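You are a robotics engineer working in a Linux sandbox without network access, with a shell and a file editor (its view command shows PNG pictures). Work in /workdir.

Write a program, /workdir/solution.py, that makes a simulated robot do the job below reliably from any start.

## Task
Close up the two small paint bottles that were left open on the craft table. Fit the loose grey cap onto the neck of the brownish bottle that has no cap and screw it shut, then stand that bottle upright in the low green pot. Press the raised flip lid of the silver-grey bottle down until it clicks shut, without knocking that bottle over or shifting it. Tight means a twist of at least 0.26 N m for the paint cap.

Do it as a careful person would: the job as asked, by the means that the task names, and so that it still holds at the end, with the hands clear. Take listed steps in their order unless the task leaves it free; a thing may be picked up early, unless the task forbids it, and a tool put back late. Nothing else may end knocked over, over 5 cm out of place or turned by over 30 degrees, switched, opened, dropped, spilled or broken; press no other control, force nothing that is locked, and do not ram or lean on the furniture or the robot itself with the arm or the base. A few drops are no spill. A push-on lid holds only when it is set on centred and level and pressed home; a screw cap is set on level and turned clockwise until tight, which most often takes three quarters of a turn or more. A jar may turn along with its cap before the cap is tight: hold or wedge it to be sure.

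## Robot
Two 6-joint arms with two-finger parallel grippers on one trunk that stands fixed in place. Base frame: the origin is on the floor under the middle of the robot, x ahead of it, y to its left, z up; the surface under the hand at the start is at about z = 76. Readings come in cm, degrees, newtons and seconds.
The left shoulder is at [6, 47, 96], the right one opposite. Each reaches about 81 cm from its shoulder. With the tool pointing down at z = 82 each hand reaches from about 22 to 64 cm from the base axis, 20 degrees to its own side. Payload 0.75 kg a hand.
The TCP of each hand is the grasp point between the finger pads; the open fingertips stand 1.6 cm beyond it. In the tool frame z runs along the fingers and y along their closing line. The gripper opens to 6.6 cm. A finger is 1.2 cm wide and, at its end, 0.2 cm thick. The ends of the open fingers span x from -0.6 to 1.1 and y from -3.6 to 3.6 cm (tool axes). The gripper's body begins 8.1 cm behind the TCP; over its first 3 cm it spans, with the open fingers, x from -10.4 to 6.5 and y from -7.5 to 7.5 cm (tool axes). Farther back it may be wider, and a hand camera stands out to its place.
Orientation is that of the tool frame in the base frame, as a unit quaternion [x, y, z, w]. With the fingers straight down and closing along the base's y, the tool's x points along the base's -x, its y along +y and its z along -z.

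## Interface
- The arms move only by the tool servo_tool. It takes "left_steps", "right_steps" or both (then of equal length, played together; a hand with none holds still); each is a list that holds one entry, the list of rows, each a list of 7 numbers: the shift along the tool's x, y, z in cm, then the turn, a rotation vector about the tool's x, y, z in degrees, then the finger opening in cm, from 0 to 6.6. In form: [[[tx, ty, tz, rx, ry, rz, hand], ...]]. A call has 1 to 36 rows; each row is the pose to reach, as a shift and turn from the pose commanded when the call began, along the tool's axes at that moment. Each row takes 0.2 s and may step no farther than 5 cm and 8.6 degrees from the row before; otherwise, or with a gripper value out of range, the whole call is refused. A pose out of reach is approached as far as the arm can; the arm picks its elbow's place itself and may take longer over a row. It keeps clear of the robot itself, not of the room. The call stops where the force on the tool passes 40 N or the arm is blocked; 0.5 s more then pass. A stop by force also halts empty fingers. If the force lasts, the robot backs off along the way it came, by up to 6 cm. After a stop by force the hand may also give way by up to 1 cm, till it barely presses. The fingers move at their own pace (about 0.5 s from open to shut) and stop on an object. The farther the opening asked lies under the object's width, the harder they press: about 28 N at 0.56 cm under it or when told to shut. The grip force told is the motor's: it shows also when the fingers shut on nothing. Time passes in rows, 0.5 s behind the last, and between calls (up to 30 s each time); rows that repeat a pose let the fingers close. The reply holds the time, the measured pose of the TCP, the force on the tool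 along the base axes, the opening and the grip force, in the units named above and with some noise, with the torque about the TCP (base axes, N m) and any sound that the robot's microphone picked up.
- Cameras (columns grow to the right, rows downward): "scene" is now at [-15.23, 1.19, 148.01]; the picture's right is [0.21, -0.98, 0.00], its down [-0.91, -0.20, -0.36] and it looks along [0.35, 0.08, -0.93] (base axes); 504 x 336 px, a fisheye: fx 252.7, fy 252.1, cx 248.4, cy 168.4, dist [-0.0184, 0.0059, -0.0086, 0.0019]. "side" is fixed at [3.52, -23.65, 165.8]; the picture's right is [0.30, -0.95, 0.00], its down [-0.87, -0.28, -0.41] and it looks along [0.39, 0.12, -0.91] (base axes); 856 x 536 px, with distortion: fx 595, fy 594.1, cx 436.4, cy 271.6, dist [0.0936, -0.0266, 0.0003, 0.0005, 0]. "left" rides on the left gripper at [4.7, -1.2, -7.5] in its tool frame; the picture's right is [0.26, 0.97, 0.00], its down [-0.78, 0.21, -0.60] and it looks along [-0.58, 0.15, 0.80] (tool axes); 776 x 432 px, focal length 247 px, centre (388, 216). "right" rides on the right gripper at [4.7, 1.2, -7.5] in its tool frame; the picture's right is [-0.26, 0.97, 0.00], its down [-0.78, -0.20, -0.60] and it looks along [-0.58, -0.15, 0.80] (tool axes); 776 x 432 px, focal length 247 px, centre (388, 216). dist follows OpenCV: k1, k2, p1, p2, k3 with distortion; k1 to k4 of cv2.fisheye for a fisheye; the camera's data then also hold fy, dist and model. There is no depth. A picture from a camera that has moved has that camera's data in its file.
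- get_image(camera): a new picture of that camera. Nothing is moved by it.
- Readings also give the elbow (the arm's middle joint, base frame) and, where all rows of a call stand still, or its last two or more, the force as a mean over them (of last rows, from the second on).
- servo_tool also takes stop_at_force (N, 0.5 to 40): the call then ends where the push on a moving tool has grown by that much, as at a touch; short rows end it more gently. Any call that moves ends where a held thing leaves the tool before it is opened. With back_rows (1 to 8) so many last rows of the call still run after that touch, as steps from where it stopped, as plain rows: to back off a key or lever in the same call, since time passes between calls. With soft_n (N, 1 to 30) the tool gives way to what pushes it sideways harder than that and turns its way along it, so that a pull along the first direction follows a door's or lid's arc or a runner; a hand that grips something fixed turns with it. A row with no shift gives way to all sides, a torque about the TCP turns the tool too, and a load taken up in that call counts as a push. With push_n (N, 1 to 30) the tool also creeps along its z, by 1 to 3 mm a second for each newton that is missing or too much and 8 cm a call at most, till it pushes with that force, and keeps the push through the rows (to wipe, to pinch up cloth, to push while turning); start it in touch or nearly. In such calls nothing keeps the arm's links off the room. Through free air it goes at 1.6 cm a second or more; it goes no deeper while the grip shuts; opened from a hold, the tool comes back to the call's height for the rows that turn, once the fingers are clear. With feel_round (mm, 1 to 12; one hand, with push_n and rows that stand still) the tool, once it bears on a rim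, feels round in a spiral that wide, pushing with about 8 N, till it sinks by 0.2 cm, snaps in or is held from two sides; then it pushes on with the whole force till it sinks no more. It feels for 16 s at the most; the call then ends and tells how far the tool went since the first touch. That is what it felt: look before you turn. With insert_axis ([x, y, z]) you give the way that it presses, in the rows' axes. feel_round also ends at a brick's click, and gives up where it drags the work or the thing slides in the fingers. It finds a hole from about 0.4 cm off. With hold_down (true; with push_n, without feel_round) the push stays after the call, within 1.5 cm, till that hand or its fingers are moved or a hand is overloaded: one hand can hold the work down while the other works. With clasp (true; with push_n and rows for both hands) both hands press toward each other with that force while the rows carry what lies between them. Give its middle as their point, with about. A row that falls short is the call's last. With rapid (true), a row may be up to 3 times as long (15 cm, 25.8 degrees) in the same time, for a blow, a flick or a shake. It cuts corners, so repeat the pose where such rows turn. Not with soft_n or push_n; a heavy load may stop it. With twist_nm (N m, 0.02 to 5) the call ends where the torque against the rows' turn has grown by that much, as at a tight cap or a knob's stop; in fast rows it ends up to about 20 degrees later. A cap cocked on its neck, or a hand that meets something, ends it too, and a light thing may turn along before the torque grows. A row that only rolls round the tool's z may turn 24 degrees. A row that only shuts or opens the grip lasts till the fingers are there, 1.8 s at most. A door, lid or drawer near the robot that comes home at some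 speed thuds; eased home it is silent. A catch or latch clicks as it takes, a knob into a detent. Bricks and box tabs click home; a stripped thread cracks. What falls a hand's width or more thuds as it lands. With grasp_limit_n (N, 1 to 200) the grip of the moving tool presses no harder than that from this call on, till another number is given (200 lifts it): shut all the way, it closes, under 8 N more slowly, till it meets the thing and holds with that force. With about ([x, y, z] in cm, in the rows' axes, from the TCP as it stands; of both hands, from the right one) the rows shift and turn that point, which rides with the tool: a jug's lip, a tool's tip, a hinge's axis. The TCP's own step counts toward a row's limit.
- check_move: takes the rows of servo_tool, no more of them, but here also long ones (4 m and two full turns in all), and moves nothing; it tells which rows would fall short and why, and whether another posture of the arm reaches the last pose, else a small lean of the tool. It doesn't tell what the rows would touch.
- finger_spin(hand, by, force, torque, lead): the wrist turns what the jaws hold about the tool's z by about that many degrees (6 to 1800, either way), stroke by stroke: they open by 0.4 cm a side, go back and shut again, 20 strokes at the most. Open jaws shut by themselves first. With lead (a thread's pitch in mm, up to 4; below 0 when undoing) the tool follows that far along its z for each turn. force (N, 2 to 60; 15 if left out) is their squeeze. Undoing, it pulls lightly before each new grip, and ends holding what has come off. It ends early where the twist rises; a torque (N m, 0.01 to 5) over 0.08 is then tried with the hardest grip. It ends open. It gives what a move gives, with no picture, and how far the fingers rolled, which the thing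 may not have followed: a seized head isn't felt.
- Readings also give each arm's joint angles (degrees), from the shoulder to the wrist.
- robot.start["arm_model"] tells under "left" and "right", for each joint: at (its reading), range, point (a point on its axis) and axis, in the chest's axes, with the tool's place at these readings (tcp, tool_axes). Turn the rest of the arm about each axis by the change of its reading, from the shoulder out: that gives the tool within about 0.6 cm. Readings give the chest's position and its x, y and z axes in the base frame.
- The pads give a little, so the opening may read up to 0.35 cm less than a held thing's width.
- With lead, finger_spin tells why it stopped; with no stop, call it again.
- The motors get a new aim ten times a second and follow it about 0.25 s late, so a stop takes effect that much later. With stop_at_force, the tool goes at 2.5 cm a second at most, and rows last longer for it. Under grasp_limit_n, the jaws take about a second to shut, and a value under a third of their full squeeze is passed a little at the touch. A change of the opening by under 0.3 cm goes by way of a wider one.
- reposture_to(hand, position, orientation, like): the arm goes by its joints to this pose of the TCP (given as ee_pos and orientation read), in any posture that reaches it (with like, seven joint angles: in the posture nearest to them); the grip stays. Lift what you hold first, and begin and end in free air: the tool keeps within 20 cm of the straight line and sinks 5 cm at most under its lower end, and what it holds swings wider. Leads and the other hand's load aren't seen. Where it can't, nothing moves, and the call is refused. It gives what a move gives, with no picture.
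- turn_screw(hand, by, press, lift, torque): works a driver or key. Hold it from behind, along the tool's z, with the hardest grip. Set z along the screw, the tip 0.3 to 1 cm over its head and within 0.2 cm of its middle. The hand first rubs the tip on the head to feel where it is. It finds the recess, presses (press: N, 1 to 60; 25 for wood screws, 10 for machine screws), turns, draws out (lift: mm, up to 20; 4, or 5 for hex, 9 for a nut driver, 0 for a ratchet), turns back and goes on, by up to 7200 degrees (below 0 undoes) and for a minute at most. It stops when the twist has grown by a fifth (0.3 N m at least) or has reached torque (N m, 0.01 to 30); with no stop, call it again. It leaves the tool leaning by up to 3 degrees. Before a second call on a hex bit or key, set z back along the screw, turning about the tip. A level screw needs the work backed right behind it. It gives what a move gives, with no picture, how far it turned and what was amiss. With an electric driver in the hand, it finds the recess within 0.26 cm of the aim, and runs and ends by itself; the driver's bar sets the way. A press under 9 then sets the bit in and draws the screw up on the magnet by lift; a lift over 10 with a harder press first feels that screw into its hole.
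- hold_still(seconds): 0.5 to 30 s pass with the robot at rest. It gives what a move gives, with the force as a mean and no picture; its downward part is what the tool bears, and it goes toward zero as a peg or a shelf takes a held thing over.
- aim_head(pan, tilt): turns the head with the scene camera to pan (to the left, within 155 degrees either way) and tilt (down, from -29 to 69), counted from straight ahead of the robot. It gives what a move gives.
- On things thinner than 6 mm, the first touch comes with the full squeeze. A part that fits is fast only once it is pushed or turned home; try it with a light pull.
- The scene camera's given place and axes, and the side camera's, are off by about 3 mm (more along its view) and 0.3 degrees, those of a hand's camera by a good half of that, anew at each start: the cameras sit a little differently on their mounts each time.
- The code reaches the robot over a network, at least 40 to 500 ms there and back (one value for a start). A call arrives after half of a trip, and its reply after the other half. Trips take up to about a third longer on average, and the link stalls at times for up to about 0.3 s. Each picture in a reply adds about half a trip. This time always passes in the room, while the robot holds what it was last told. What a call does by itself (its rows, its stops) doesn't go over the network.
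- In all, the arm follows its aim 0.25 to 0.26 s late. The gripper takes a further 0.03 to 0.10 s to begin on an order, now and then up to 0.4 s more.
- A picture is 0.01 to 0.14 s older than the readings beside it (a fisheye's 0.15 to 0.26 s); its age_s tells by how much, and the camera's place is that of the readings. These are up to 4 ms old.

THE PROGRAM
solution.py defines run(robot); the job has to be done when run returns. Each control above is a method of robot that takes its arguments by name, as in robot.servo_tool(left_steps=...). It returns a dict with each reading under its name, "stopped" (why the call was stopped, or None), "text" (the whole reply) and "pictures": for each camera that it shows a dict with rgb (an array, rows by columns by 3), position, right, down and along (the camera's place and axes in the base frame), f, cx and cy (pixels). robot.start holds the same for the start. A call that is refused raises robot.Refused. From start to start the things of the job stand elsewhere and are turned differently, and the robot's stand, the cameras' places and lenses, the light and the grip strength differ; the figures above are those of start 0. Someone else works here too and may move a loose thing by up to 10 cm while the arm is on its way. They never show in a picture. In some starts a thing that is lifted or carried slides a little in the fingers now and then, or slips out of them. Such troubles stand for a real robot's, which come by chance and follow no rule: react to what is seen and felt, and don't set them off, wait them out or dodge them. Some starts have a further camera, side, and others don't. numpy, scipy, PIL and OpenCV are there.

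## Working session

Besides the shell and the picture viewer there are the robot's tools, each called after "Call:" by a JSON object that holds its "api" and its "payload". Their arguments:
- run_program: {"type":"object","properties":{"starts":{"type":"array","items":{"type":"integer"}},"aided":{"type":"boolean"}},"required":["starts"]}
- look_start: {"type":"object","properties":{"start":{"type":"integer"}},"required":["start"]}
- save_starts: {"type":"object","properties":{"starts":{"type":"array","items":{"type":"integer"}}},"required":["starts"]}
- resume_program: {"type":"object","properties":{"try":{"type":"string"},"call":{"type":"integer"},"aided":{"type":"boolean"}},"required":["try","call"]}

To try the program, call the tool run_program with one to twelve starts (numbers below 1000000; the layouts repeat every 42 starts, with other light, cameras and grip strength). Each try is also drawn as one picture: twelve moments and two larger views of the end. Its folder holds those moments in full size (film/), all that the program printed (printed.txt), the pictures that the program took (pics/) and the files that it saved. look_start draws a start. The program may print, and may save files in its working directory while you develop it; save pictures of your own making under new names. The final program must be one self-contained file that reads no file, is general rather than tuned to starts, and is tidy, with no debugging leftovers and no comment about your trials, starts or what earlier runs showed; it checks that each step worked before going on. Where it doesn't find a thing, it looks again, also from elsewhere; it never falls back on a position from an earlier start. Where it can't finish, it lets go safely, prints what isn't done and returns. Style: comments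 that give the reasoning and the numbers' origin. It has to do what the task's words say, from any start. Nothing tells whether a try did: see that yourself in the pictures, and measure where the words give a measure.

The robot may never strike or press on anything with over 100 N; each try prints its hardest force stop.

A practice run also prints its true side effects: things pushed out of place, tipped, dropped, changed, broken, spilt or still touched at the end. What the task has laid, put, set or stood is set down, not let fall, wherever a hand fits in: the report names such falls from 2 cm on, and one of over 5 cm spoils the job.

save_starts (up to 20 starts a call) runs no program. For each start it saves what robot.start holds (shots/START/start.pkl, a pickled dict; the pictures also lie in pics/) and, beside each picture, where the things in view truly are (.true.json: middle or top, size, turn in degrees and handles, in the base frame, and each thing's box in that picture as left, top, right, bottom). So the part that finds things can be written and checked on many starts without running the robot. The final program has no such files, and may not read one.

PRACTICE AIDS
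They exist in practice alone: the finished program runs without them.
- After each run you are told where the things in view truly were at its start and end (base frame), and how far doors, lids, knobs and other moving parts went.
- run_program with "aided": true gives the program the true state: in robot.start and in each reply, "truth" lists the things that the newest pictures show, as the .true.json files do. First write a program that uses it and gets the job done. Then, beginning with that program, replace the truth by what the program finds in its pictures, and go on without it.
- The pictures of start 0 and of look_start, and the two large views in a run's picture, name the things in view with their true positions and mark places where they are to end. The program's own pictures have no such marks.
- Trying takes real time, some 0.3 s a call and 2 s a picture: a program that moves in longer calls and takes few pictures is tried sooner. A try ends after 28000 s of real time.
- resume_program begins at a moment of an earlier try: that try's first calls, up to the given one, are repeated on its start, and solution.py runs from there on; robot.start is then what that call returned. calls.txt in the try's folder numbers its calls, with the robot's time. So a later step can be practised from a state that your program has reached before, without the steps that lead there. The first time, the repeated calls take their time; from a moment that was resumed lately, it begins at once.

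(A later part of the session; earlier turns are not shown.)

```bash
cd /workdir && cat dev/p2_camera.py dev/x_common.py dev/dbg.py dev/mk.sh dev/common.py
```

```text
# ---------------------------------------------------------------- pictures

class View:
    """A picture and the true pose of the camera that took it."""

    def __init__(self, picture, arm=None):
        self.picture, self.arm = picture, arm
        self.rgb = np.ascontiguousarray(picture["rgb"], np.uint8)
        self.focal = np.array([picture["f"], picture.get("fy", picture["f"])])
        self.centre = np.array([picture["cx"], picture["cy"]])
        self.place = self.given_place = np.array(picture["position"], float)
        self.axes = self.given_axes = turn(rotvec(
            np.array([picture["right"], picture["down"], picture["along"]]).T))
        self.free = np.zeros(self.rgb.shape[:2], np.uint8)   # where no finger hides the room
        self.free[3:-3, 3:-3] = 1
        if arm:
            self.joints = arm.joints()
            self.gap = float(arm.read("finger_gap"))
            self.correct()
            self.mask_fingers()

    def true_pose(self, offset, mount):
        """The camera's place and axes, given the errors of the joints and of its mount."""
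        read, read_axes, _ = self.arm.forward(self.joints)
        place, axes, _ = self.arm.forward(self.joints + offset)
        return (place + axes @ (read_axes.T @ (self.given_place - read) + mount[:3]),
                axes @ turn(mount[3:]) @ read_axes.T @ self.given_axes)

    def correct(self, play=0.0):
        self.place, self.axes = self.true_pose(self.arm.offset + play, self.arm.mount)

    def mask_fingers(self):
        for poly in [np.array([(0,285),(130,250),(305,168),(328,195),(280,432),(0,432)]),np.array([(458,128),(690,135),(776,105),(776,432),(610,432),(458,168)])]:
            if self.arm.side == "left":
                poly[:, 0] = 776 - poly[:, 0]
            cv2.fillPoly(self.free, [poly], 0)

    def project(self, points):
        """Pixels (column, row) of points in the base frame."""
        local = (points - self.place) @ self.axes
        flat = local[..., :2] / np.maximum(local[..., 2:], 1e-3)
        if self.picture.get("model") == "fisheye":
            radius = np.linalg.norm(flat, axis=-1, keepdims=True) + 1e-9
            angle = np.arctan(radius)
            flat = flat * angle * np.polyval([*self.picture["dist"][::-1], 1], angle ** 2) / radius
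        return flat * self.focal + self.centre


def sample(image, pixels, how=cv2.INTER_LINEAR):
    """Image values at an array of pixels (rows by columns by 2); zero outside the image."""
    return cv2.remap(image, np.clip(pixels, -9, 9999).astype(np.float32), None, how)


def table_grid(x_range, y_range, step):
    x, y = np.meshgrid(np.arange(*x_range, step), np.arange(*y_range, step), indexing="ij")
    return np.stack([x, y, np.full_like(x, TABLE)], axis=-1)


# ---------------------------------------------------------------- self-calibration

def table_features(view):
    """Marks in a picture, described as seen from straight above so that all views agree."""
    grid = table_grid((22, 88), (-62, 38), 0.1)
    pixels = view.project(grid)
    plan = sample(cv2.cvtColor(view.rgb, cv2.COLOR_RGB2GRAY), pixels, cv2.INTER_CUBIC)
    mask = cv2.erode(sample(view.free, pixels, cv2.INTER_NEAREST), np.ones((15, 15), np.uint8))
    sift = cv2.SIFT_create(contrastThreshold=0.012)
    # The strongest mark of each 1.2 cm cell, so that they spread over the whole picture.
    cells = {(int(k.pt[0] / 12), int(k.pt[1] / 12)): k
             for k in sorted(sift.detect(plan, mask), key=lambda k: k.response) if k.size < 15}
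    if len(cells) < 15:
        return None
    for key in cells.values():
        key.angle = 0
    keys, descriptors = sift.compute(plan, list(cells.values()))
    spots = np.array([(k.pt[1] - 0.25, k.pt[0] - 0.25, 0.0) for k in keys]) * 0.1 + grid[0, 0]
    return spots, (spots - view.place) @ view.axes, descriptors


def match_views(views):
    """Marks seen twice: the two views' numbers and the two rays in their cameras' axes."""
    features = [(i, f) for i, f in enumerate(map(table_features, views)) if f]
    numbers, rays = [], []
    for count, (i, (spots_i, rays_i, marks_i)) in enumerate(features):
        for j, (spots_j, rays_j, marks_j) in features[:count]:
            pairs = np.array([(best.queryIdx, best.trainIdx) for best, second
                              in cv2.BFMatcher().knnMatch(marks_i, marks_j, k=2)
                              if best.distance < 0.75 * second.distance])
            if len(pairs) < 15:
                continue
            _, good = cv2.findHomography(spots_i[pairs[:, 0], :2], spots_j[pairs[:, 1], :2],
                                         cv2.RANSAC, 1.0)
            if good is not None and good.sum() >= 12:
                pairs = pairs[good[:, 0] > 0]
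                numbers += [(i, j)] * len(pairs)
                rays += [(rays_i[a], rays_j[b]) for a, b in pairs]
    return np.array(numbers, int).reshape(-1, 2), np.array(rays).reshape(-1, 2, 3)


def ray_misses(origins, rays):
    """How far pairs of rays pass each other, in units of the 0.3 px that a mark is good for."""
    slopes = rays / rays[..., 2:]
    hits = origins + slopes * (TABLE + 0.5 - origins[..., 2:])
    noise = np.linalg.norm(hits - origins, axis=(1, 2))[:, None] * 0.3 / 247
    miss = (hits[:, 0, :2] - hits[:, 1, :2]) / noise
    spread = (slopes[:, 0, :2] - slopes[:, 1, :2]) / noise
    # Each mark takes the height that suits it best, within some 4 cm of the table.
    height = -(miss * spread).sum(1) / ((spread ** 2).sum(1) + 4.0 ** -2)
    return np.c_[miss + spread * height[:, None], height / 4.0]


def calibrate(arms, views):
    """Find the joint and mount errors that make the rays to the same marks meet.

    Returns for each arm how many pairs of rays bear the result out.
    """
    numbers, rays = match_views(views)
    if len(numbers) < 100:
        return [0] * len(arms)
    # Expected sizes, from the robot's description: joints 2.5 degrees, mount 2 mm and 0.2
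    # degrees; and for each picture a little flex of the joints.
    size = np.r_[np.tile([2.5] * 6 + [0.2] * 6, len(arms)),
                 np.tile([0.07] * 3 + [0.15] * 3, len(views))]
    slots = [np.r_[12 * arms.index(view.arm) + np.arange(12), 12 * len(arms) + 6 * k + np.arange(6)]
             for k, view in enumerate(views)]
    columns = np.repeat((6 * numbers[..., None] + np.arange(6)).reshape(-1, 12), 3, axis=0)
    errors = np.zeros(len(size))
    for tolerance in np.maximum(1.5, 40 * 0.55 ** np.arange(10)):
        places, axes = np.zeros((len(views), 3)), np.zeros((len(views), 3, 3))
        chain = np.zeros((6 * len(views), len(size)))   # how each error moves each camera
        for k, (view, slot) in enumerate(zip(views, slots)):
            own = np.r_[errors[slot[:6]] + errors[slot[12:]], errors[slot[6:12]]]
            places[k], axes[k] = view.true_pose(own[:6], own[6:])
            for n, nudged in enumerate(own + 1e-3 * np.eye(12)):
                place, turned = view.true_pose(nudged[:6], nudged[6:])
                change = np.r_[place - places[k], rotvec(turned @ axes[k].T)] / 1e-3
                chain[6 * k:6 * k + 6, slot[n::12]] = change[:, None]
        origins, lines = places[numbers], np.einsum("nkij,nkj->nki", axes[numbers], rays)
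        miss = ray_misses(origins, lines)
        slopes = np.stack([ray_misses(origins + d[:, :3], lines + np.cross(np.radians(d[:, 3:]), lines))
                           - miss for d in 1e-4 * np.eye(12).reshape(12, 2, 6)], axis=-1) / 1e-4
        # 0.3: the same mark comes up in many pairs. The rest fades false matches out.
        weight = 0.3 / np.sqrt(1 + (miss ** 2).sum(1, keepdims=True) / tolerance ** 2)
        system = sparse.csr_matrix(((slopes * weight[..., None]).ravel(), columns.ravel(),
                                    12 * np.arange(miss.size + 1)), (miss.size, len(chain)))
        errors -= np.linalg.solve(
            chain.T @ (system.T @ system).toarray() @ chain + np.diag(size ** -2.0),
            chain.T @ (system.T @ (miss * weight).ravel()) + errors / size ** 2)
    for k, arm in enumerate(arms):
        arm.offset, arm.mount = errors[12 * k:12 * k + 12].reshape(2, 6)
    for view, slot in zip(views, slots):
        view.correct(errors[slot[12:]])
    met = numbers[np.linalg.norm(miss, axis=1) < 2].ravel()
    return [sum(views[k].arm is arm for k in met) for arm in arms]
SURVEY = {"right": [((30, -42, 102), 0, 100), ((40, -32, 99), -40, 100), ((42, -24, 96), 20, 80),
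                    ((46, -22, 96), 100, 95), ((36, -14, 102), 30, 100), ((42, -4, 96), 40, 60), ((36,-30,100),0,90)],
          "left": [((36, 18, 100), 0, 95), ((44, 16, 97), -100, 90), ((38, 4, 98), -30, 72),
                   ((40, 0, 95), -50, 50), ((42, 14, 95), -65, 55)]}
def snap(link, arm):
    r = link.robot.get_image(camera=arm.side)
    return View(r['pictures'][arm.side], arm)
def truth(link, show=()):
    o = {}
    T = link.robot.get_image(camera='scene')['truth'] + link.robot.get_image(camera='right')['truth']
    for t in T:
        n = t['name']
        if n == 'water pot' and 'centre' in t: o['pot'] = t
        elif n == 'silver paint bottle': o['silver'] = t
        elif n == 'silver bottle flip lid': o['lid'] = t
        elif n == 'stone taupe paint bottle': o['brown'] = t
        elif n == 'stone taupe bottle flip lid': o['caplid'] = t
    for t in T:
        if t['name'] == 'paint cap' and 'caplid' in o and np.linalg.norm(np.array(t['centre']) - o['caplid']['centre']) < 2.5: o['cap'] = t
    for k in show: dbg('TRUE', k, {a: b for a, b in o.get(k, {}).items() if a in ('centre', 'yaw', 'tilt', 'now', 'axis')})
    return o
def survey(robot):
    link = Link(robot); L, R = Arm(link, 'left'), Arm(link, 'right')
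    link.call('aim_head', pan=-14, tilt=50)
    L.move(np.array([30, 28, 102.]), tool_axes(-20, 90))
    views = []
    for arm in (R, L):
        for p, a, d in SURVEY[arm.side]:
            arm.move(np.array(p, float), tool_axes(a, d)); views.append(snap(link, arm))
    dbg('calib', calibrate([L, R], views), L.offset, L.mount, R.offset, R.mount)
    note('calib', [L.offset, L.mount, R.offset, R.mount])
    return link, L, R
def resumed(robot, run):
    link = Link(robot); L, R = Arm(link, 'left'), Arm(link, 'right')
    L.offset, L.mount, R.offset, R.mount = map(np.array, run)
    note('calib', [L.offset, L.mount, R.offset, R.mount])
    return link, L, R
def where(arm, tag=''):
    p, a = arm.pose(); dbg('POSE', tag, arm.side, p, 'z', np.degrees(a[:, 2]), 'y', np.degrees(a[2, 1]))
CAL0 = [[1.4,-1.12,0.71,-2.16,-0.37,2.66],[.08,0,-.24,0,0,0],[-1.55,0.01,-0.37,3.94,2.12,-0.4],[-.04,-.02,-.24,0,0,0]]
def tr(link, *show):
    T = link.readings['truth']; o = {}
    for t in T:
        n = t['name']
        if n == 'water pot' and 'centre' in t: o['pot'] = t
        elif n == 'silver paint bottle': o['silver'] = t
        elif n == 'silver bottle flip lid': o['lid'] = t
        elif n == 'stone taupe paint bottle': o['brown'] = t
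        elif n == 'stone taupe bottle flip lid': o['caplid'] = t
    for t in T:
        if t['name'] == 'paint cap' and 'caplid' in o and np.linalg.norm(np.array(t['centre']) - o['caplid']['centre']) < 2.5: o['cap'] = t
    if show: dbg('TRUE', *[(k, [b for a, b in o.get(k, {}).items() if a in ('centre', 'yaw', 'tilt', 'now')]) for k in show])
    return {k: np.array(v['centre']) for k, v in o.items()}


# ======== development wrapper
import pickle as _pk, time as _tm, traceback as _tb
np.set_printoptions(precision=2, suppress=True, linewidth=200)
_LOG = []
_TXT = open('dbg.txt', 'w') if __name__ != 'offline' else None
def dbg(*a):
    print(*a, file=_TXT, flush=True)
class _Spy:
    def __init__(s, robot):
        s._r = robot; s.start = robot.start; s.Refused = robot.Refused; s.n = 0
        _LOG.append(('start', {}, {k: v for k, v in robot.start.items() if k != 'pictures'}))
    def __getattr__(s, name):
        def f(**kw):
            r = getattr(s._r, name)(**kw); s.n += 1
            _LOG.append((name, kw, r))
            if name != 'get_image':
                h = kw.get('hand') or ('left' if 'left_steps' in kw else 'right')
                extra = {k: v for k, v in r.items() if k not in s.start and 'allow a turn' not in k and k != 'truth'}
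                if 't' in r:
                    dbg(f'  #{s.n}', name[:6], h[0], 't', r['t'], 'p', r[h + '_ee_pos'], 'q6', r[h + '_joint angles'][6], 'F', r[h + '_ft_force'], 'T', r[h + '_wrist_torque'], 'g', r[h + '_finger_gap'], r[h + '_gripper_force'], {k: v for k, v in kw.items() if 'steps' not in k} or '', r['stopped'] or '', extra or '')
                else: dbg(f'  #{s.n}', name, r['text'])
            else: dbg(f'  #{s.n} pic', kw['camera'])
            return r
        return f
def note(key, val): _LOG.append(('note', key, val))
_run = run
def run(robot):
    t = _tm.process_time()
    try: _run(_Spy(robot))
    except Exception: print(_tb.format_exc()[-700:]); dbg(_tb.format_exc())
    dbg('cpu', _tm.process_time() - t)
    _pk.dump(_LOG, open('log.pkl', 'wb'))
cd /workdir/dev; cat p1_motion.py p2_camera.py x_common.py "$@" dbg.py > ../solution.py
import json,pickle,glob,numpy as np,os
def load(s):
    d=pickle.load(open(f'/workdir/shots/{s}/start.pkl','rb'))
    T=[]
    for f in glob.glob(f'/workdir/shots/{s}/pics/*.true.json'):
        T+=json.load(open(f))['things']
    return d,T
def pick(T):
    o={}
    for t in T:
        n=t['name']
        if n=='paint cap': o['cap' if t['centre'][2]<t['foot_top_z'][0]+1 and not any(abs(u.get('centre',[0,0])[0]-t['centre'][0])<.5 and abs(u.get('centre',[0,0])[1]-t['centre'][1])<.5 and u['name']=='silver paint bottle' for u in T) else 'scap']=t
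        elif n=='water pot': o['pot' if 'centre' in t else 'potin']=t
        elif n=='silver paint bottle': o['silver']=t
        elif n=='silver bottle flip lid': o['lid']=t
        elif n.endswith('paint bottle'): o['brown']=t
        elif n.endswith('flip lid'): o['caplid']=t
    return o
from scipy.spatial.transform import Rotation as Rot
from scipy.optimize import least_squares
import itertools
np.set_printoptions(precision=2,suppress=True,linewidth=170)
def camR(p): return np.array([p['right'],p['down'],p['along']]).T
def truepose(p,things,W=776,H=432):
    R0=camR(p);c0=np.array(p['position'])
    L=[t for t in things if 'box' in t and len(t.get('size',[]))==3 and t.get('tilt',1)==0]
    def res(x):
        R=Rot.from_rotvec(x[:3]).as_matrix()@R0;c=c0+x[3:];r=[]
        for t in L:
            P=np.array(list(itertools.product([-.5,.5],repeat=3)))*t['size']
            P=Rot.from_euler('z',t['yaw'],degrees=True).apply(P)+t['centre']
            q=(P-c)@R
            u=q[:,:2]/q[:,2:]*p['f']+[p['cx'],p['cy']]
            b=np.r_[u.min(0),u.max(0)];B=np.array(t['box'])
            ok=(B>1)&(B<np.array([W,H,W,H])-2)
            r+=list((b-B)[ok])
        return np.array(r+list(x[3:]*.1))
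    s=least_squares(res,np.zeros(6),loss='soft_l1')
    return s.x,np.median(abs(s.fun)),len(s.fun)
import cv2
def proj(p,P,R=None,c=None):
    R=camR(p) if R is None else R;c=np.array(p['position']) if c is None else c
    q=(P-c)@R;z=np.maximum(q[...,2],1e-3);x,y=q[...,0]/z,q[...,1]/z
    if p.get('model')=='fisheye':
        r=np.hypot(x,y)+1e-9;t=np.arctan(r);k=p['dist'];s=t*(1+k[0]*t**2+k[1]*t**4+k[2]*t**6+k[3]*t**8)/r;x,y=x*s,y*s
    elif p.get('model')=='radial':
        r=x*x+y*y;k=p['dist'];s=1+k[0]*r+k[1]*r*r;x,y=x*s+2*k[2]*x*y+k[3]*(r+2*x*x),y*s+k[2]*(r+2*y*y)+2*k[3]*x*y
    return np.stack([x*p['f']+p['cx'],y*p.get('fy',p['f'])+p['cy']],-1)
def ortho(p,box,res,z=76,R=None,c=None):
    X,Y=np.meshgrid(np.arange(box[1],box[0],-res),np.arange(box[3],box[2],-res),indexing='ij')
    u=proj(p,np.stack([X,Y,X*0+z],-1),R,c).astype('f')
    return cv2.remap(p['rgb'],u[...,0],u[...,1],cv2.INTER_CUBIC)
def pics(run):
    L=pickle.load(open(glob.glob(f'/workdir/runs/{run}*/log.pkl')[0],'rb'))
    return [(l[1],l[2]['pictures'][l[1]]) for l in L if l[0]=='pic']
J=[0,1,3,4,5,6]
class Kin:
    def __init__(s,m):
        s.q0=np.array(m['at'])[J];s.pt=np.array(m['point'])[J]+[0,0,96];s.ax=np.array(m['axis'])[J];s.ax/=np.linalg.norm(s.ax,axis=1)[:,None]
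        s.p=np.array(m['tcp'])+[0,0,96];s.R=Rot.from_matrix(np.array(m['tool_axes']).T).as_matrix()
    def fk(s,q):
        R=np.eye(3);t=np.zeros(3);A=[];P=[]
        Rs=Rot.from_rotvec(s.ax*np.radians(q-s.q0)[:,None]).as_matrix()
        for a,p,r in zip(s.ax,s.pt,Rs):
            A.append(R@a);P.append(R@p+t);t=t+R@(p-r@p);R=R@r
        p=R@s.p+t;A=np.array(A)
        return p,R@s.R,np.vstack([np.cross(A,p-np.array(P)).T,A.T])
    def ik(s,p,R,q):
        q=np.array(q,float)
        for i in range(30):
            a,b,Jm=s.fk(q);e=np.r_[p-a,Rot.from_matrix(R@b.T).as_rotvec()]
            q+=np.clip(np.degrees(np.linalg.solve(Jm,e)),-15,15)
            if abs(e).max()<1e-4:break
        return q
def log(run): return pickle.load(open(glob.glob(f'/workdir/runs/{run}/log.pkl')[0],'rb'))
```

```bash
cd /workdir && cat dev/x3.py dev/x4.py dev/x5.py dev/mont.py
```

```text
def run(robot):
    link, L, R = resumed(robot, CAL0)
    link.call('aim_head', pan=-14, tilt=50)
    L.move(np.array([34, 16, 98.]), tool_axes(-50, 55)); robot.get_image(camera='scene')
    link.call('hold_still', seconds=.5)
    b = tr(link)['brown']; W = np.array([35, -4, TABLE])
    ax = tool_axes(R.bearing(b), 70)
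    R.move(above(b, 6.5) - 8 * ax[:, 2], ax, within=.15)
    R.move(above(b, 6.5), ax, pace=1, within=.1); where(R)
    R.grip(0); tr(link, 'brown')
    R.move(above(b, 7.3), ax, pace=.5, within=.2)
    R.move(above(W, 7.3), ax, pace=1, within=.2); tr(link, 'brown')
    R.move(above(W, 6.5), ax, pace=.3, within=.1); where(R); tr(link, 'brown')
    R.grip(OPEN)
    R.move(above(W, 6.5) - 7 * ax[:, 2], ax, pace=1.5)
    o = tr(link, 'brown', 'cap'); c = o['cap']; b = o['brown']
    ax = tool_axes(0)
    R.move(above(c, 15), ax)
    la = tool_axes(L.bearing(b), 13); back = heading(L.bearing(b))
    L.move(above(b, 19) - 8 * back, tool_axes(L.bearing(b), 55))
    L.swing(L.posture(above(b, 10) - 8 * back, la)); where(L)
    L.move(above(b, 5.5) - 5 * back, la, pace=1.5, within=.2)
    L.move(above(b, 5.5) - .2 * back, la, pace=1, within=.1); where(L)
    L.grip(0); tr(link, 'brown', 'cap')
    R.move(above(c, 6), ax, within=.15)
    R.move(above(c, 2.0), ax, pace=.8, within=.08); where(R)
    R.grip(0); tr(link, 'cap')
    R.move(above(c, 13.5), ax, pace=2); where(R); tr(link, 'cap')
    ax = tool_axes(L.bearing(b) + 30)
    R.move(above(b, 13.5), ax, within=.15); where(R); o = tr(link, 'cap', 'brown')
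    t = o['brown'] - o['cap'] + R.pose()[0]
    R.move(above(t, 11.9), ax, pace=.5, within=.08); where(R); tr(link, 'cap', 'brown'); snap(link, L)
    for sg in (1, -1):
        robot.check_move(right_steps=[[[0, 0, 1.9, 0, 0, sg * a, 0] for a in range(0, 241, 15)]])
    R.rows(np.zeros((10, 6)), push_n=8, feel_round=3); where(R); tr(link, 'cap', 'brown'); snap(link, L); snap(link, R)
    link.call('finger_spin', hand='right', by=180, force=25, lead=3); where(R); tr(link, 'cap', 'brown'); snap(link, L)
    link.call('finger_spin', hand='right', by=720, force=25, lead=3, torque=.35); where(R); tr(link, 'cap', 'brown'); snap(link, L)
def roll(arm, by, step=10, dz=0, **kw):
    n = int(np.ceil(abs(by) / step))
    return arm.rows([[0, 0, dz * i / n, 0, 0, by * i / n] for i in range(1, n + 1)], **kw)
def st(link, L, R, tag):
    T = {}
    for t in link.readings['truth']:
        if t['name'] == 'stone taupe paint bottle': T['b'] = t
        if t['name'] == 'paint cap' and t['centre'][0] < 42: T['c'] = t
    dbg('S', tag, R.pose()[0], 'q6', R.read('joint angles')[6], 'Tz', R.read('wrist_torque')[2], 'g', R.read('finger_gap'), *[(t['centre'], t['yaw'], t['tilt']) for k, t in sorted(T.items())], (link.readings['stopped'] or '')[:70], link.readings.get('sound', ''))
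def run(robot):
    link, L, R = resumed(robot, CAL0); L.opening = R.opening = 0
    roll(R, 80, twist_nm=.3); st(link, L, R, 'first')
    for k in range(7):
        p = R.pose()[0]
        R.grip(5.5, 2)
        roll(R, -105, 20)
        c = tr(link)['cap']
        R.move(c + [-.15, .1, 1.2], tool_axes(azimuth_of(-R.pose()[1][:, 0])), within=.08); st(link, L, R, 'open')
        R.grip(0, 3); st(link, L, R, 'shut')
        for j in range(3):
            r = roll(R, 35, 5, twist_nm=.2); st(link, L, R, 'turn')
            if r['stopped']: break
        if r['stopped']: break
    snap(link, L); snap(link, R)
    for k in range(12):
        roll(R, 4, 1); st(link, L, R, 'step')
def st(link, L, R, tag):
    T = {t['name']: t for t in link.readings['truth']}
    p, a = R.pose()
    b = T['silver paint bottle']
    dbg('S', tag, p + TIP * a[:, 2] + .5 * a[:, 0], 'F', R.read('ft_force'), b['centre'], b['yaw'], b['tilt'], T['silver bottle flip lid']['now'], (link.readings['stopped'] or '')[:70], [l for l in link.readings['text'].split('\n') if 'click' in l])
def run(robot):
    link, L, R = resumed(robot, CAL0)
    link.call('aim_head', pan=-14, tilt=50)
    L.move(np.array([34, 16, 98.]), tool_axes(-50, 55)); robot.get_image(camera='scene')
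    link.call('hold_still', seconds=.5)
    b = tr(link)['silver']; u = heading(-17.5)
    ax = tool_axes(R.bearing(b), 55)
    tip = TIP * ax[:, 2] + .5 * ax[:, 0]
    R.move(above(b, 17) - 8 * heading(R.bearing(b)), ax); snap(link, R)
    la = tool_axes(L.bearing(b), 11); back = heading(L.bearing(b))
    L.move(above(b, 17) - 10 * back, tool_axes(L.bearing(b), 55)); snap(link, L)
    L.swing(L.posture(above(b, 10) - 8 * back, la)); where(L); snap(link, L)
    L.move(above(b, 5.5) - 5 * back, la, pace=1.5, within=.2); snap(link, L)
    L.move(above(b, 5.5), la, pace=1, within=.1); where(L)
    L.grip(0); st(link, L, R, 'held'); snap(link, R)
    R.move(above(b, 15) + 3.3 * u - tip, ax, within=.2)
    R.move(above(b, 11.7) + 3.3 * u - tip, ax, pace=1, within=.15); st(link, L, R, 'behind'); snap(link, R)
    for x, z in [(2, 11.7), (1, 11.7), (0, 11.7), (-.5, 11.4), (-.7, 11), (-.7, 10.7)]:
        R.move(above(b, z) + x * u - tip, ax, pace=.3); st(link, L, R, 'arc')
    snap(link, R)
    for k in range(12):
        R.rows([np.r_[ax.T @ [0, 0, -.15], 0, 0, 0], np.r_[ax.T @ [0, 0, -.3], 0, 0, 0]]); st(link, L, R, 'press')
        if 'click' in link.readings['text']: break
    snap(link, R)
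    R.move(above(b, 15) - tip, ax, pace=1, within=.5); st(link, L, R, 'up')
    R.move(above(b, 15) - 6 * heading(R.bearing(b)), ax); snap(link, R)
    L.grip(OPEN); st(link, L, R, 'open')
    L.move(above(b, 6) - 7 * back, la, pace=1); st(link, L, R, 'away'); snap(link, L)
import sys,cv2,numpy as np
# mont.py out cols width file[:x0,y0,x1,y1] ...
out,cols,w=sys.argv[1],int(sys.argv[2]),int(sys.argv[3])
ims=[]
for a in sys.argv[4:]:
    f,*c=a.split(':');im=cv2.imread(f)
    if c:
        x0,y0,x1,y1=map(int,c[0].split(','));im=im[y0:y1,x0:x1]
    im=cv2.resize(im,(w,int(im.shape[0]*w/im.shape[1])),interpolation=cv2.INTER_CUBIC if w>im.shape[1] else cv2.INTER_AREA)
    p=f.split('/');lab=p[-1][:-4]+' '+''.join(q for q in p if 'start' in q)
    cv2.putText(im,lab,(3,14),0,.5,(0,255,0),1);ims.append(im)
h=max(i.shape[0] for i in ims)
ims=[np.pad(i,((0,h-i.shape[0]),(0,0),(0,0))) for i in ims]
while len(ims)%cols: ims.append(ims[0]*0)
cv2.imwrite(out,np.vstack([np.hstack(ims[i:i+cols]) for i in range(0,len(ims),cols)]))
```

```bash
cd /workdir && sed -i "s/    L.grip(0); st(link, L, R, 'held'); snap(link, R)/    L.grip(0); R.grip(0); st(link, L, R, 'held'); snap(link, R)/" dev/x5.py && sh dev/mk.sh x5.py
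```

```text
(no output)
```

Call:
{"api": "run_program", "payload": {"starts": [0], "aided": true}}

```text
start 0: the program ran to its end; ended at 61 s after 52 calls; force stops 0; side effects: none; picture: runs/012_start0/film.png
truly, at the start (base frame, cm): stone taupe paint bottle middle [43.7, -17.0, 80.7], turned -36.0 degrees; water pot top [34.3, -37.6, 76.4], turned -153.0 degrees; silver bottle flip lid middle [48.2, -1.4, 87.2], turned to 70.0 degrees (shut 0.0, open 150.0); paint cap middle [47.0, -1.0, 84.9], turned 180.0 degrees; silver paint bottle middle [47.0, -1.0, 80.7], turned 180.0 degrees; water pot middle [34.3, -37.6, 79.2], turned -153.0 degrees; stone taupe bottle flip lid middle [47.0, -27.0, 78.0], turned to -0.0 degrees (shut 0.0, open 150.0); paint cap middle [47.0, -27.0, 76.8], turned 180.0 degrees; flat paintbrush middle [57.8, -19.7, 77.2], turned 0.0 degrees; red paint dish middle [45.0, -63.0, 77.3], turned 180.0 degrees; blank canvas middle [63.0, -56.0, 76.8], turned -92.0 degrees; clay heart middle [64.4, -11.6, 77.4], turned 180.0 degrees; tea biscuit middle [67.5, 18.8, 79.2], turned 177.0 degrees; tea biscuit middle [68.2, 17.2, 79.0], turned 177.0 degrees; grape middle [69.1, 14.1, 78.5], turned 180.0 degrees; grape middle [70.4, 13.3, 79.9], turned 180.0 degrees
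truly, at the end (base frame, cm): stone taupe paint bottle middle [43.7, -17.0, 80.7], turned -36.0 degrees; water pot top [34.3, -37.6, 76.4], turned -153.0 degrees; silver bottle flip lid middle [47.2, -1.0, 86.0], turned to -0.0 degrees (shut 0.0, open 150.0); silver paint bottle middle [47.3, -1.0, 80.7], turned 180.0 degrees; paint cap middle [47.3, -1.0, 84.9], turned 180.0 degrees; flat paintbrush middle [57.8, -19.7, 77.2], turned 0.0 degrees; stone taupe bottle flip lid middle [47.0, -27.0, 78.0], turned to -0.0 degrees (shut 0.0, open 150.0); paint cap middle [47.0, -27.0, 76.8], turned 180.0 degrees; clay heart middle [64.4, -11.6, 77.4], turned 180.0 degrees; grape middle [69.1, 14.1, 78.5], turned 180.0 degrees; tea biscuit middle [68.2, 17.2, 79.0], turned 177.0 degrees; tea biscuit middle [67.5, 18.8, 79.2], turned 177.0 degrees; grape middle [70.4, 13.3, 79.9], turned 180.0 degrees; grape middle [71.7, 11.6, 80.7], turned 180.0 degrees; grape middle [71.4, 14.9, 80.6], turned 180.0 degrees; tea biscuit middle [69.3, 19.5, 78.9], turned 177.0 degrees
truly, parts that move: silver bottle flip lid turns from 0 (shut) to 150 (open) degrees: 70 at the start, -0 to 70 on the way, -0 at the end; stone taupe bottle flip lid turns from 0 (shut) to 150 (open) degrees: -0 at the start, -0 to -0 on the way, -0 at the end; raw sienna bottle flip lid turns from 0 (shut) to 150 (open) degrees: 0 at the start, 0 to 0 on the way, 0 at the end
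```

```bash
cd /workdir && grep -E '^(S|POSE)' runs/012*/dbg.txt | cut -c1-260; ls runs/012* runs/012*/pics | head -60
```

```text
POSE  left [42.05  4.84 86.22] z [ 36.75 -42.61 -10.8 ] y 0.09392592116225043
POSE  left [46.99 -1.06 81.47] z [ 36.44 -42.82 -11.04] y -0.30627235138130904
S held [42.21 -6.62 91.33] F [-2.  -3.9  3.3] [47.0, -1.1, 80.7] 180.0 0 70.0  []
S behind [50.12 -1.87 87.67] F [-4.4 -2.9 -2.3] [47.1, -1.1, 80.7] 180.0 0 70.0  []
S arc [48.98 -1.63 87.41] F [18.2 17.6 -2.9] [47.1, -1.1, 80.7] 180.0 0 70.0  []
S arc [47.95 -1.4  87.72] F [16.5 18.  -3.4] [47.1, -1.1, 80.7] 180.0 0 54.7  []
S arc [47.14 -0.89 87.85] F [14.3 16.  -3.9] [47.1, -1.1, 80.7] 180.0 0 37.9  []
S arc [46.45 -0.93 87.28] F [16.5 17.  -2.6] [47.1, -1.1, 80.7] 180.0 0 16.6  []
S arc [46.27 -0.74 87.3 ] F [5.3 4.6 3.7] [47.1, -1.1, 80.7] 180.0 0 15.2  []
S arc [46.23 -0.65 86.96] F [-1.6 -0.2  4.5] [47.1, -1.1, 80.7] 180.0 0 -0.0  ['heard: click']
S press [46.28 -0.66 86.76] F [1.6 3.  5.3] [47.1, -1.1, 80.7] 180.0 0 -0.0  []
S press [46.33 -0.63 86.65] F [-0.8  0.9  6.7] [47.1, -1.1, 80.7] 180.0 0 -0.0  []
S press [46.42 -0.56 86.66] F [1.3 3.1 8.1] [47.1, -1.1, 80.7] 180.0 0 -0.0  []
S press [46.47 -0.47 86.61] F [ 1.   2.9 10.7] [47.2, -1.1, 80.7] -180.0 0 -0.0  []
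S press [46.55 -0.42 86.66] F [-2.5 -1.7 12.4] [47.2, -1.0, 80.7] -180.0 0 -0.0  []
S press [46.65 -0.36 86.64] F [-1.6 -0.4 13.6] [47.2, -1.0, 80.7] -180.0 1 -0.0  []
S press [46.73 -0.29 86.63] F [-1.1  0.2 16.7] [47.3, -1.0, 80.7] -180.0 1 -0.0  []
S press [46.76 -0.22 86.62] F [-6.2 -6.2 16.4] [47.3, -0.9, 80.7] -180.0 1 -0.0  []
S press [46.84 -0.15 86.61] F [-5.5 -5.6 18.1] [47.4, -0.9, 80.7] -179.0 1 -0.0  []
S press [46.93 -0.09 86.64] F [-5.  -4.4 19.9] [47.4, -0.8, 80.7] -179.0 1 -0.0  []
S press [47.02 -0.02 86.62] F [-5.7 -5.3 21.3] [47.5, -0.8, 80.7] -179.0 2 -0.0  []
S press [47.11  0.09 86.63] F [-6.4 -6.9 22. ] [47.5, -0.7, 80.7] -179.0 2 -0.0  []
S up [47.15 -1.09 91.03] F [-1.  -1.9 -8.5] [47.3, -1.0, 80.7] 180.0 0 -0.0  []
S open [43.32 -4.92 89.92] F [10.6 13.5 -1.8] [47.3, -1.0, 80.7] 180.0 0 -0.0  []
S away [43.3  -4.94 89.95] F [ 9.  12.3 -3.1] [47.3, -1.0, 80.7] 180.0 0 -0.0  []
runs/012_start0:
calls.txt
dbg.txt
film
film.png
log.pkl
pics
printed.txt
solution.py

runs/012_start0/pics:
000_left.json
000_left.png
000_right.json
000_right.png
000_scene.json
000_scene.png
000_side.json
000_side.png
003_scene.json
003_scene.png
006_right.json
006_right.png
009_left.json
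009_left.png
011_left.json
011_left.png
015_left.json
015_left.png
021_right.json
021_right.png
029_right.json
029_right.png
038_right.json
038_right.png
053_right.json
053_right.png
058_right.json
058_right.png
061_left.json
061_left.png
```

View /workdir/start0/pics/000_side.png

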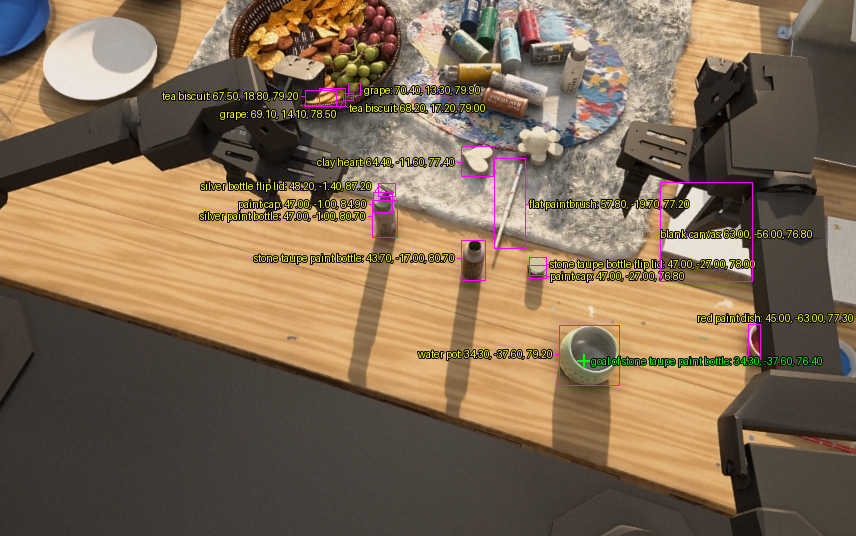

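```bash
cd /workdir && ls runs/005_start0/pics/*.png | xargs -n1 basename | tr '\n' ' '; python dev/mont.py /tmp/m.png 3 600 $(ls runs/005_start0/pics/*.png | grep -v 000_ | head -12)
```

```text
000_left.png 000_right.png 000_scene.png 000_side.png 005_right.png 007_right.png 010_right.png 012_right.png 015_right.png 017_right.png 020_right.png 022_left.png 025_left.png 027_left.png 030_left.png 032_left.png 033_scene.png 034_right.png 036_right.png 038_right.png 039_scene.png 040_right.png 042_right.png 044_right.png 047_scene.png 048_right.png 055_scene.png 056_right.png 066_scene.png 067_right.png 070_scene.png 071_right.png 073_right.png 077_left.png 080_left.png 082_left.png 085_left.png 086_scene.png 087_right.png 091_right.png 104_right.png 106_scene.png 107_right.png 109_scene.png 110_right.png 115_scene.png 116_right.png 117_left.png 121_scene.png 122_right.png 123_left.png 124_side.png 
```

View /tmp/m.png

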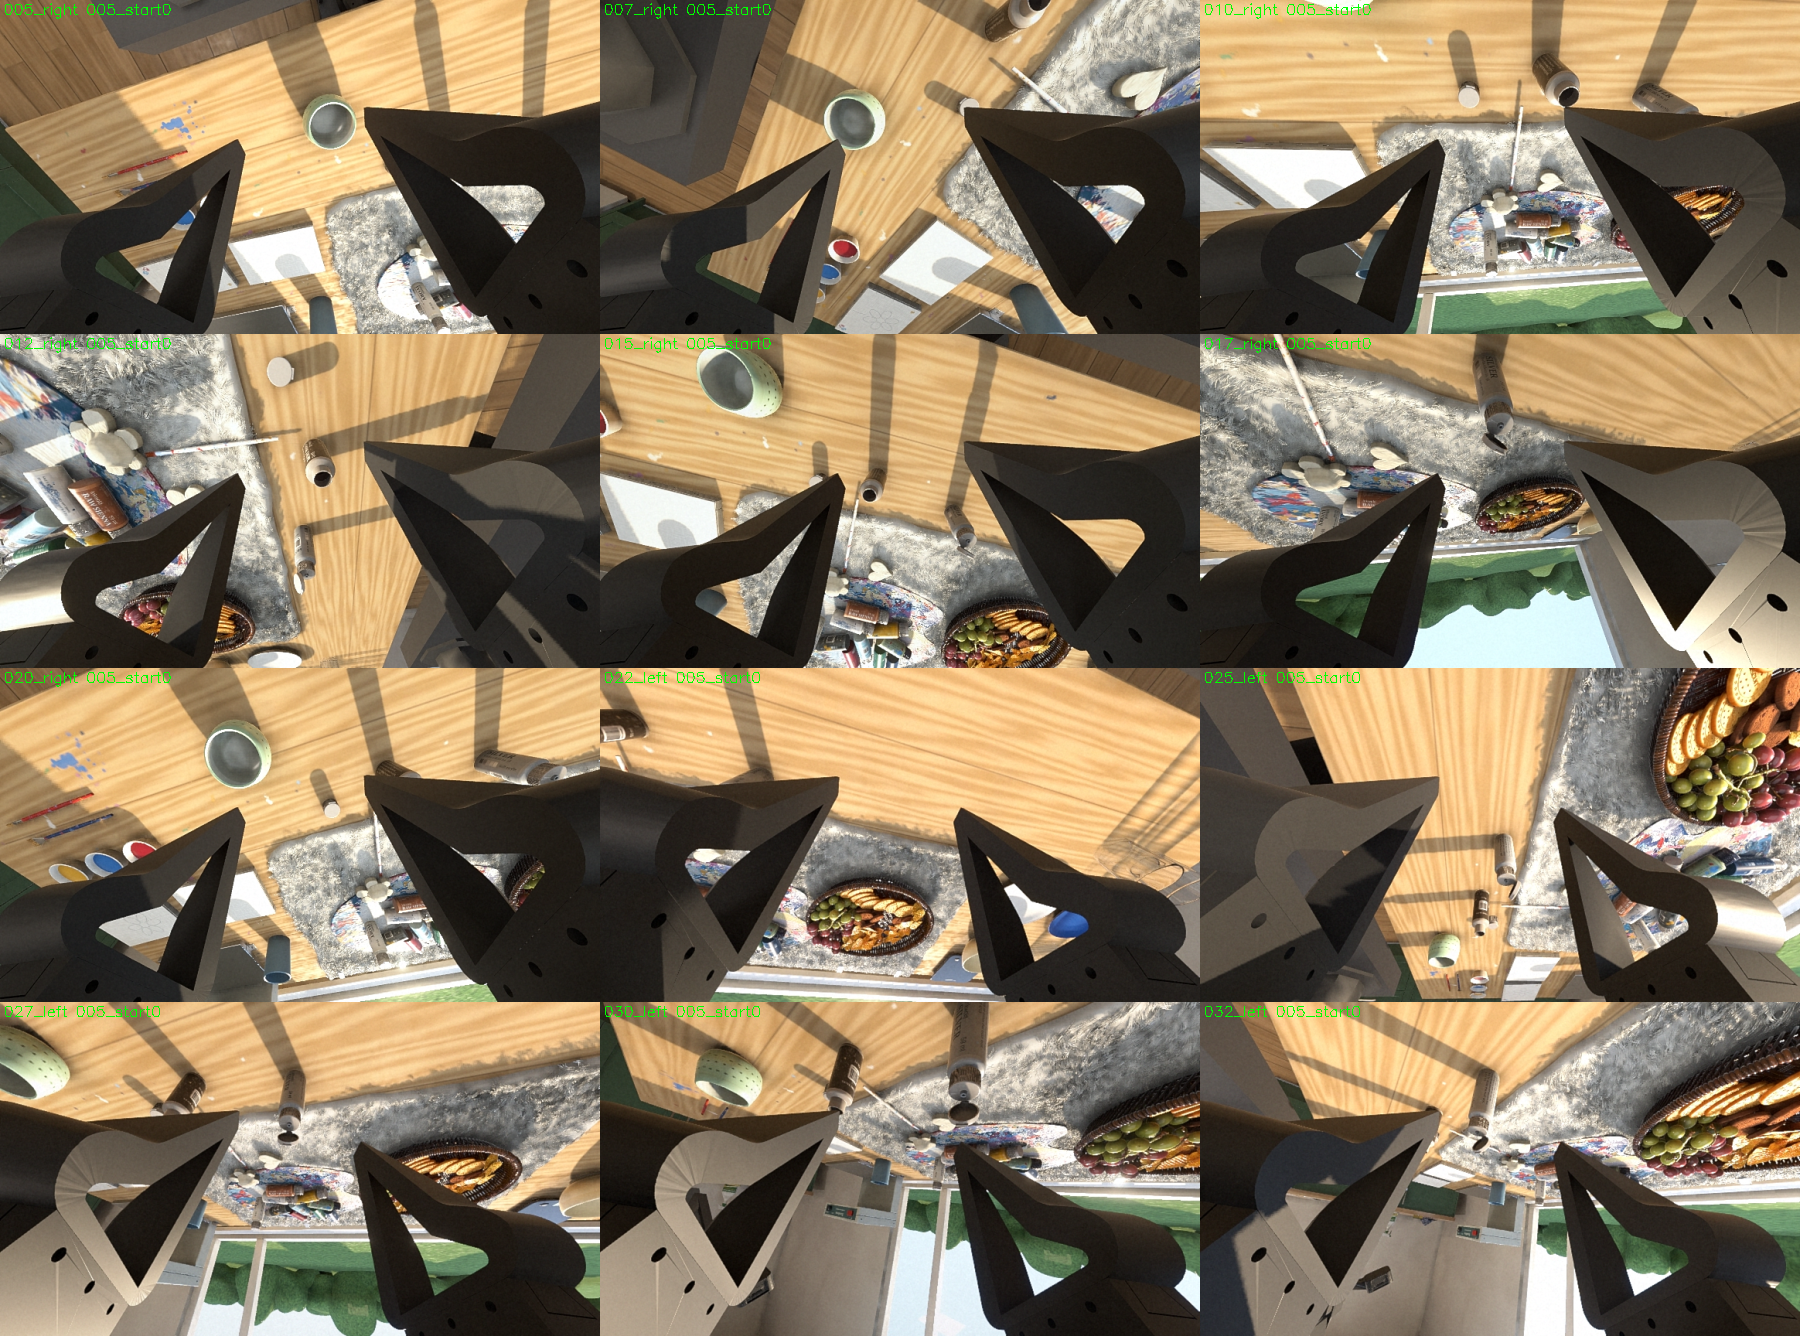

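```bash
cd /workdir && P=runs/005_start0/pics; Q=runs/012_start0/pics; python dev/mont.py /tmp/m.png 3 600 $P/036_right.png $P/038_right.png $P/071_right.png $P/087_right.png $P/091_right.png $P/104_right.png $P/110_right.png $P/116_right.png $P/117_left.png $Q/021_right.png $Q/015_left.png $Q/058_right.png
```

```text
(no output)
```

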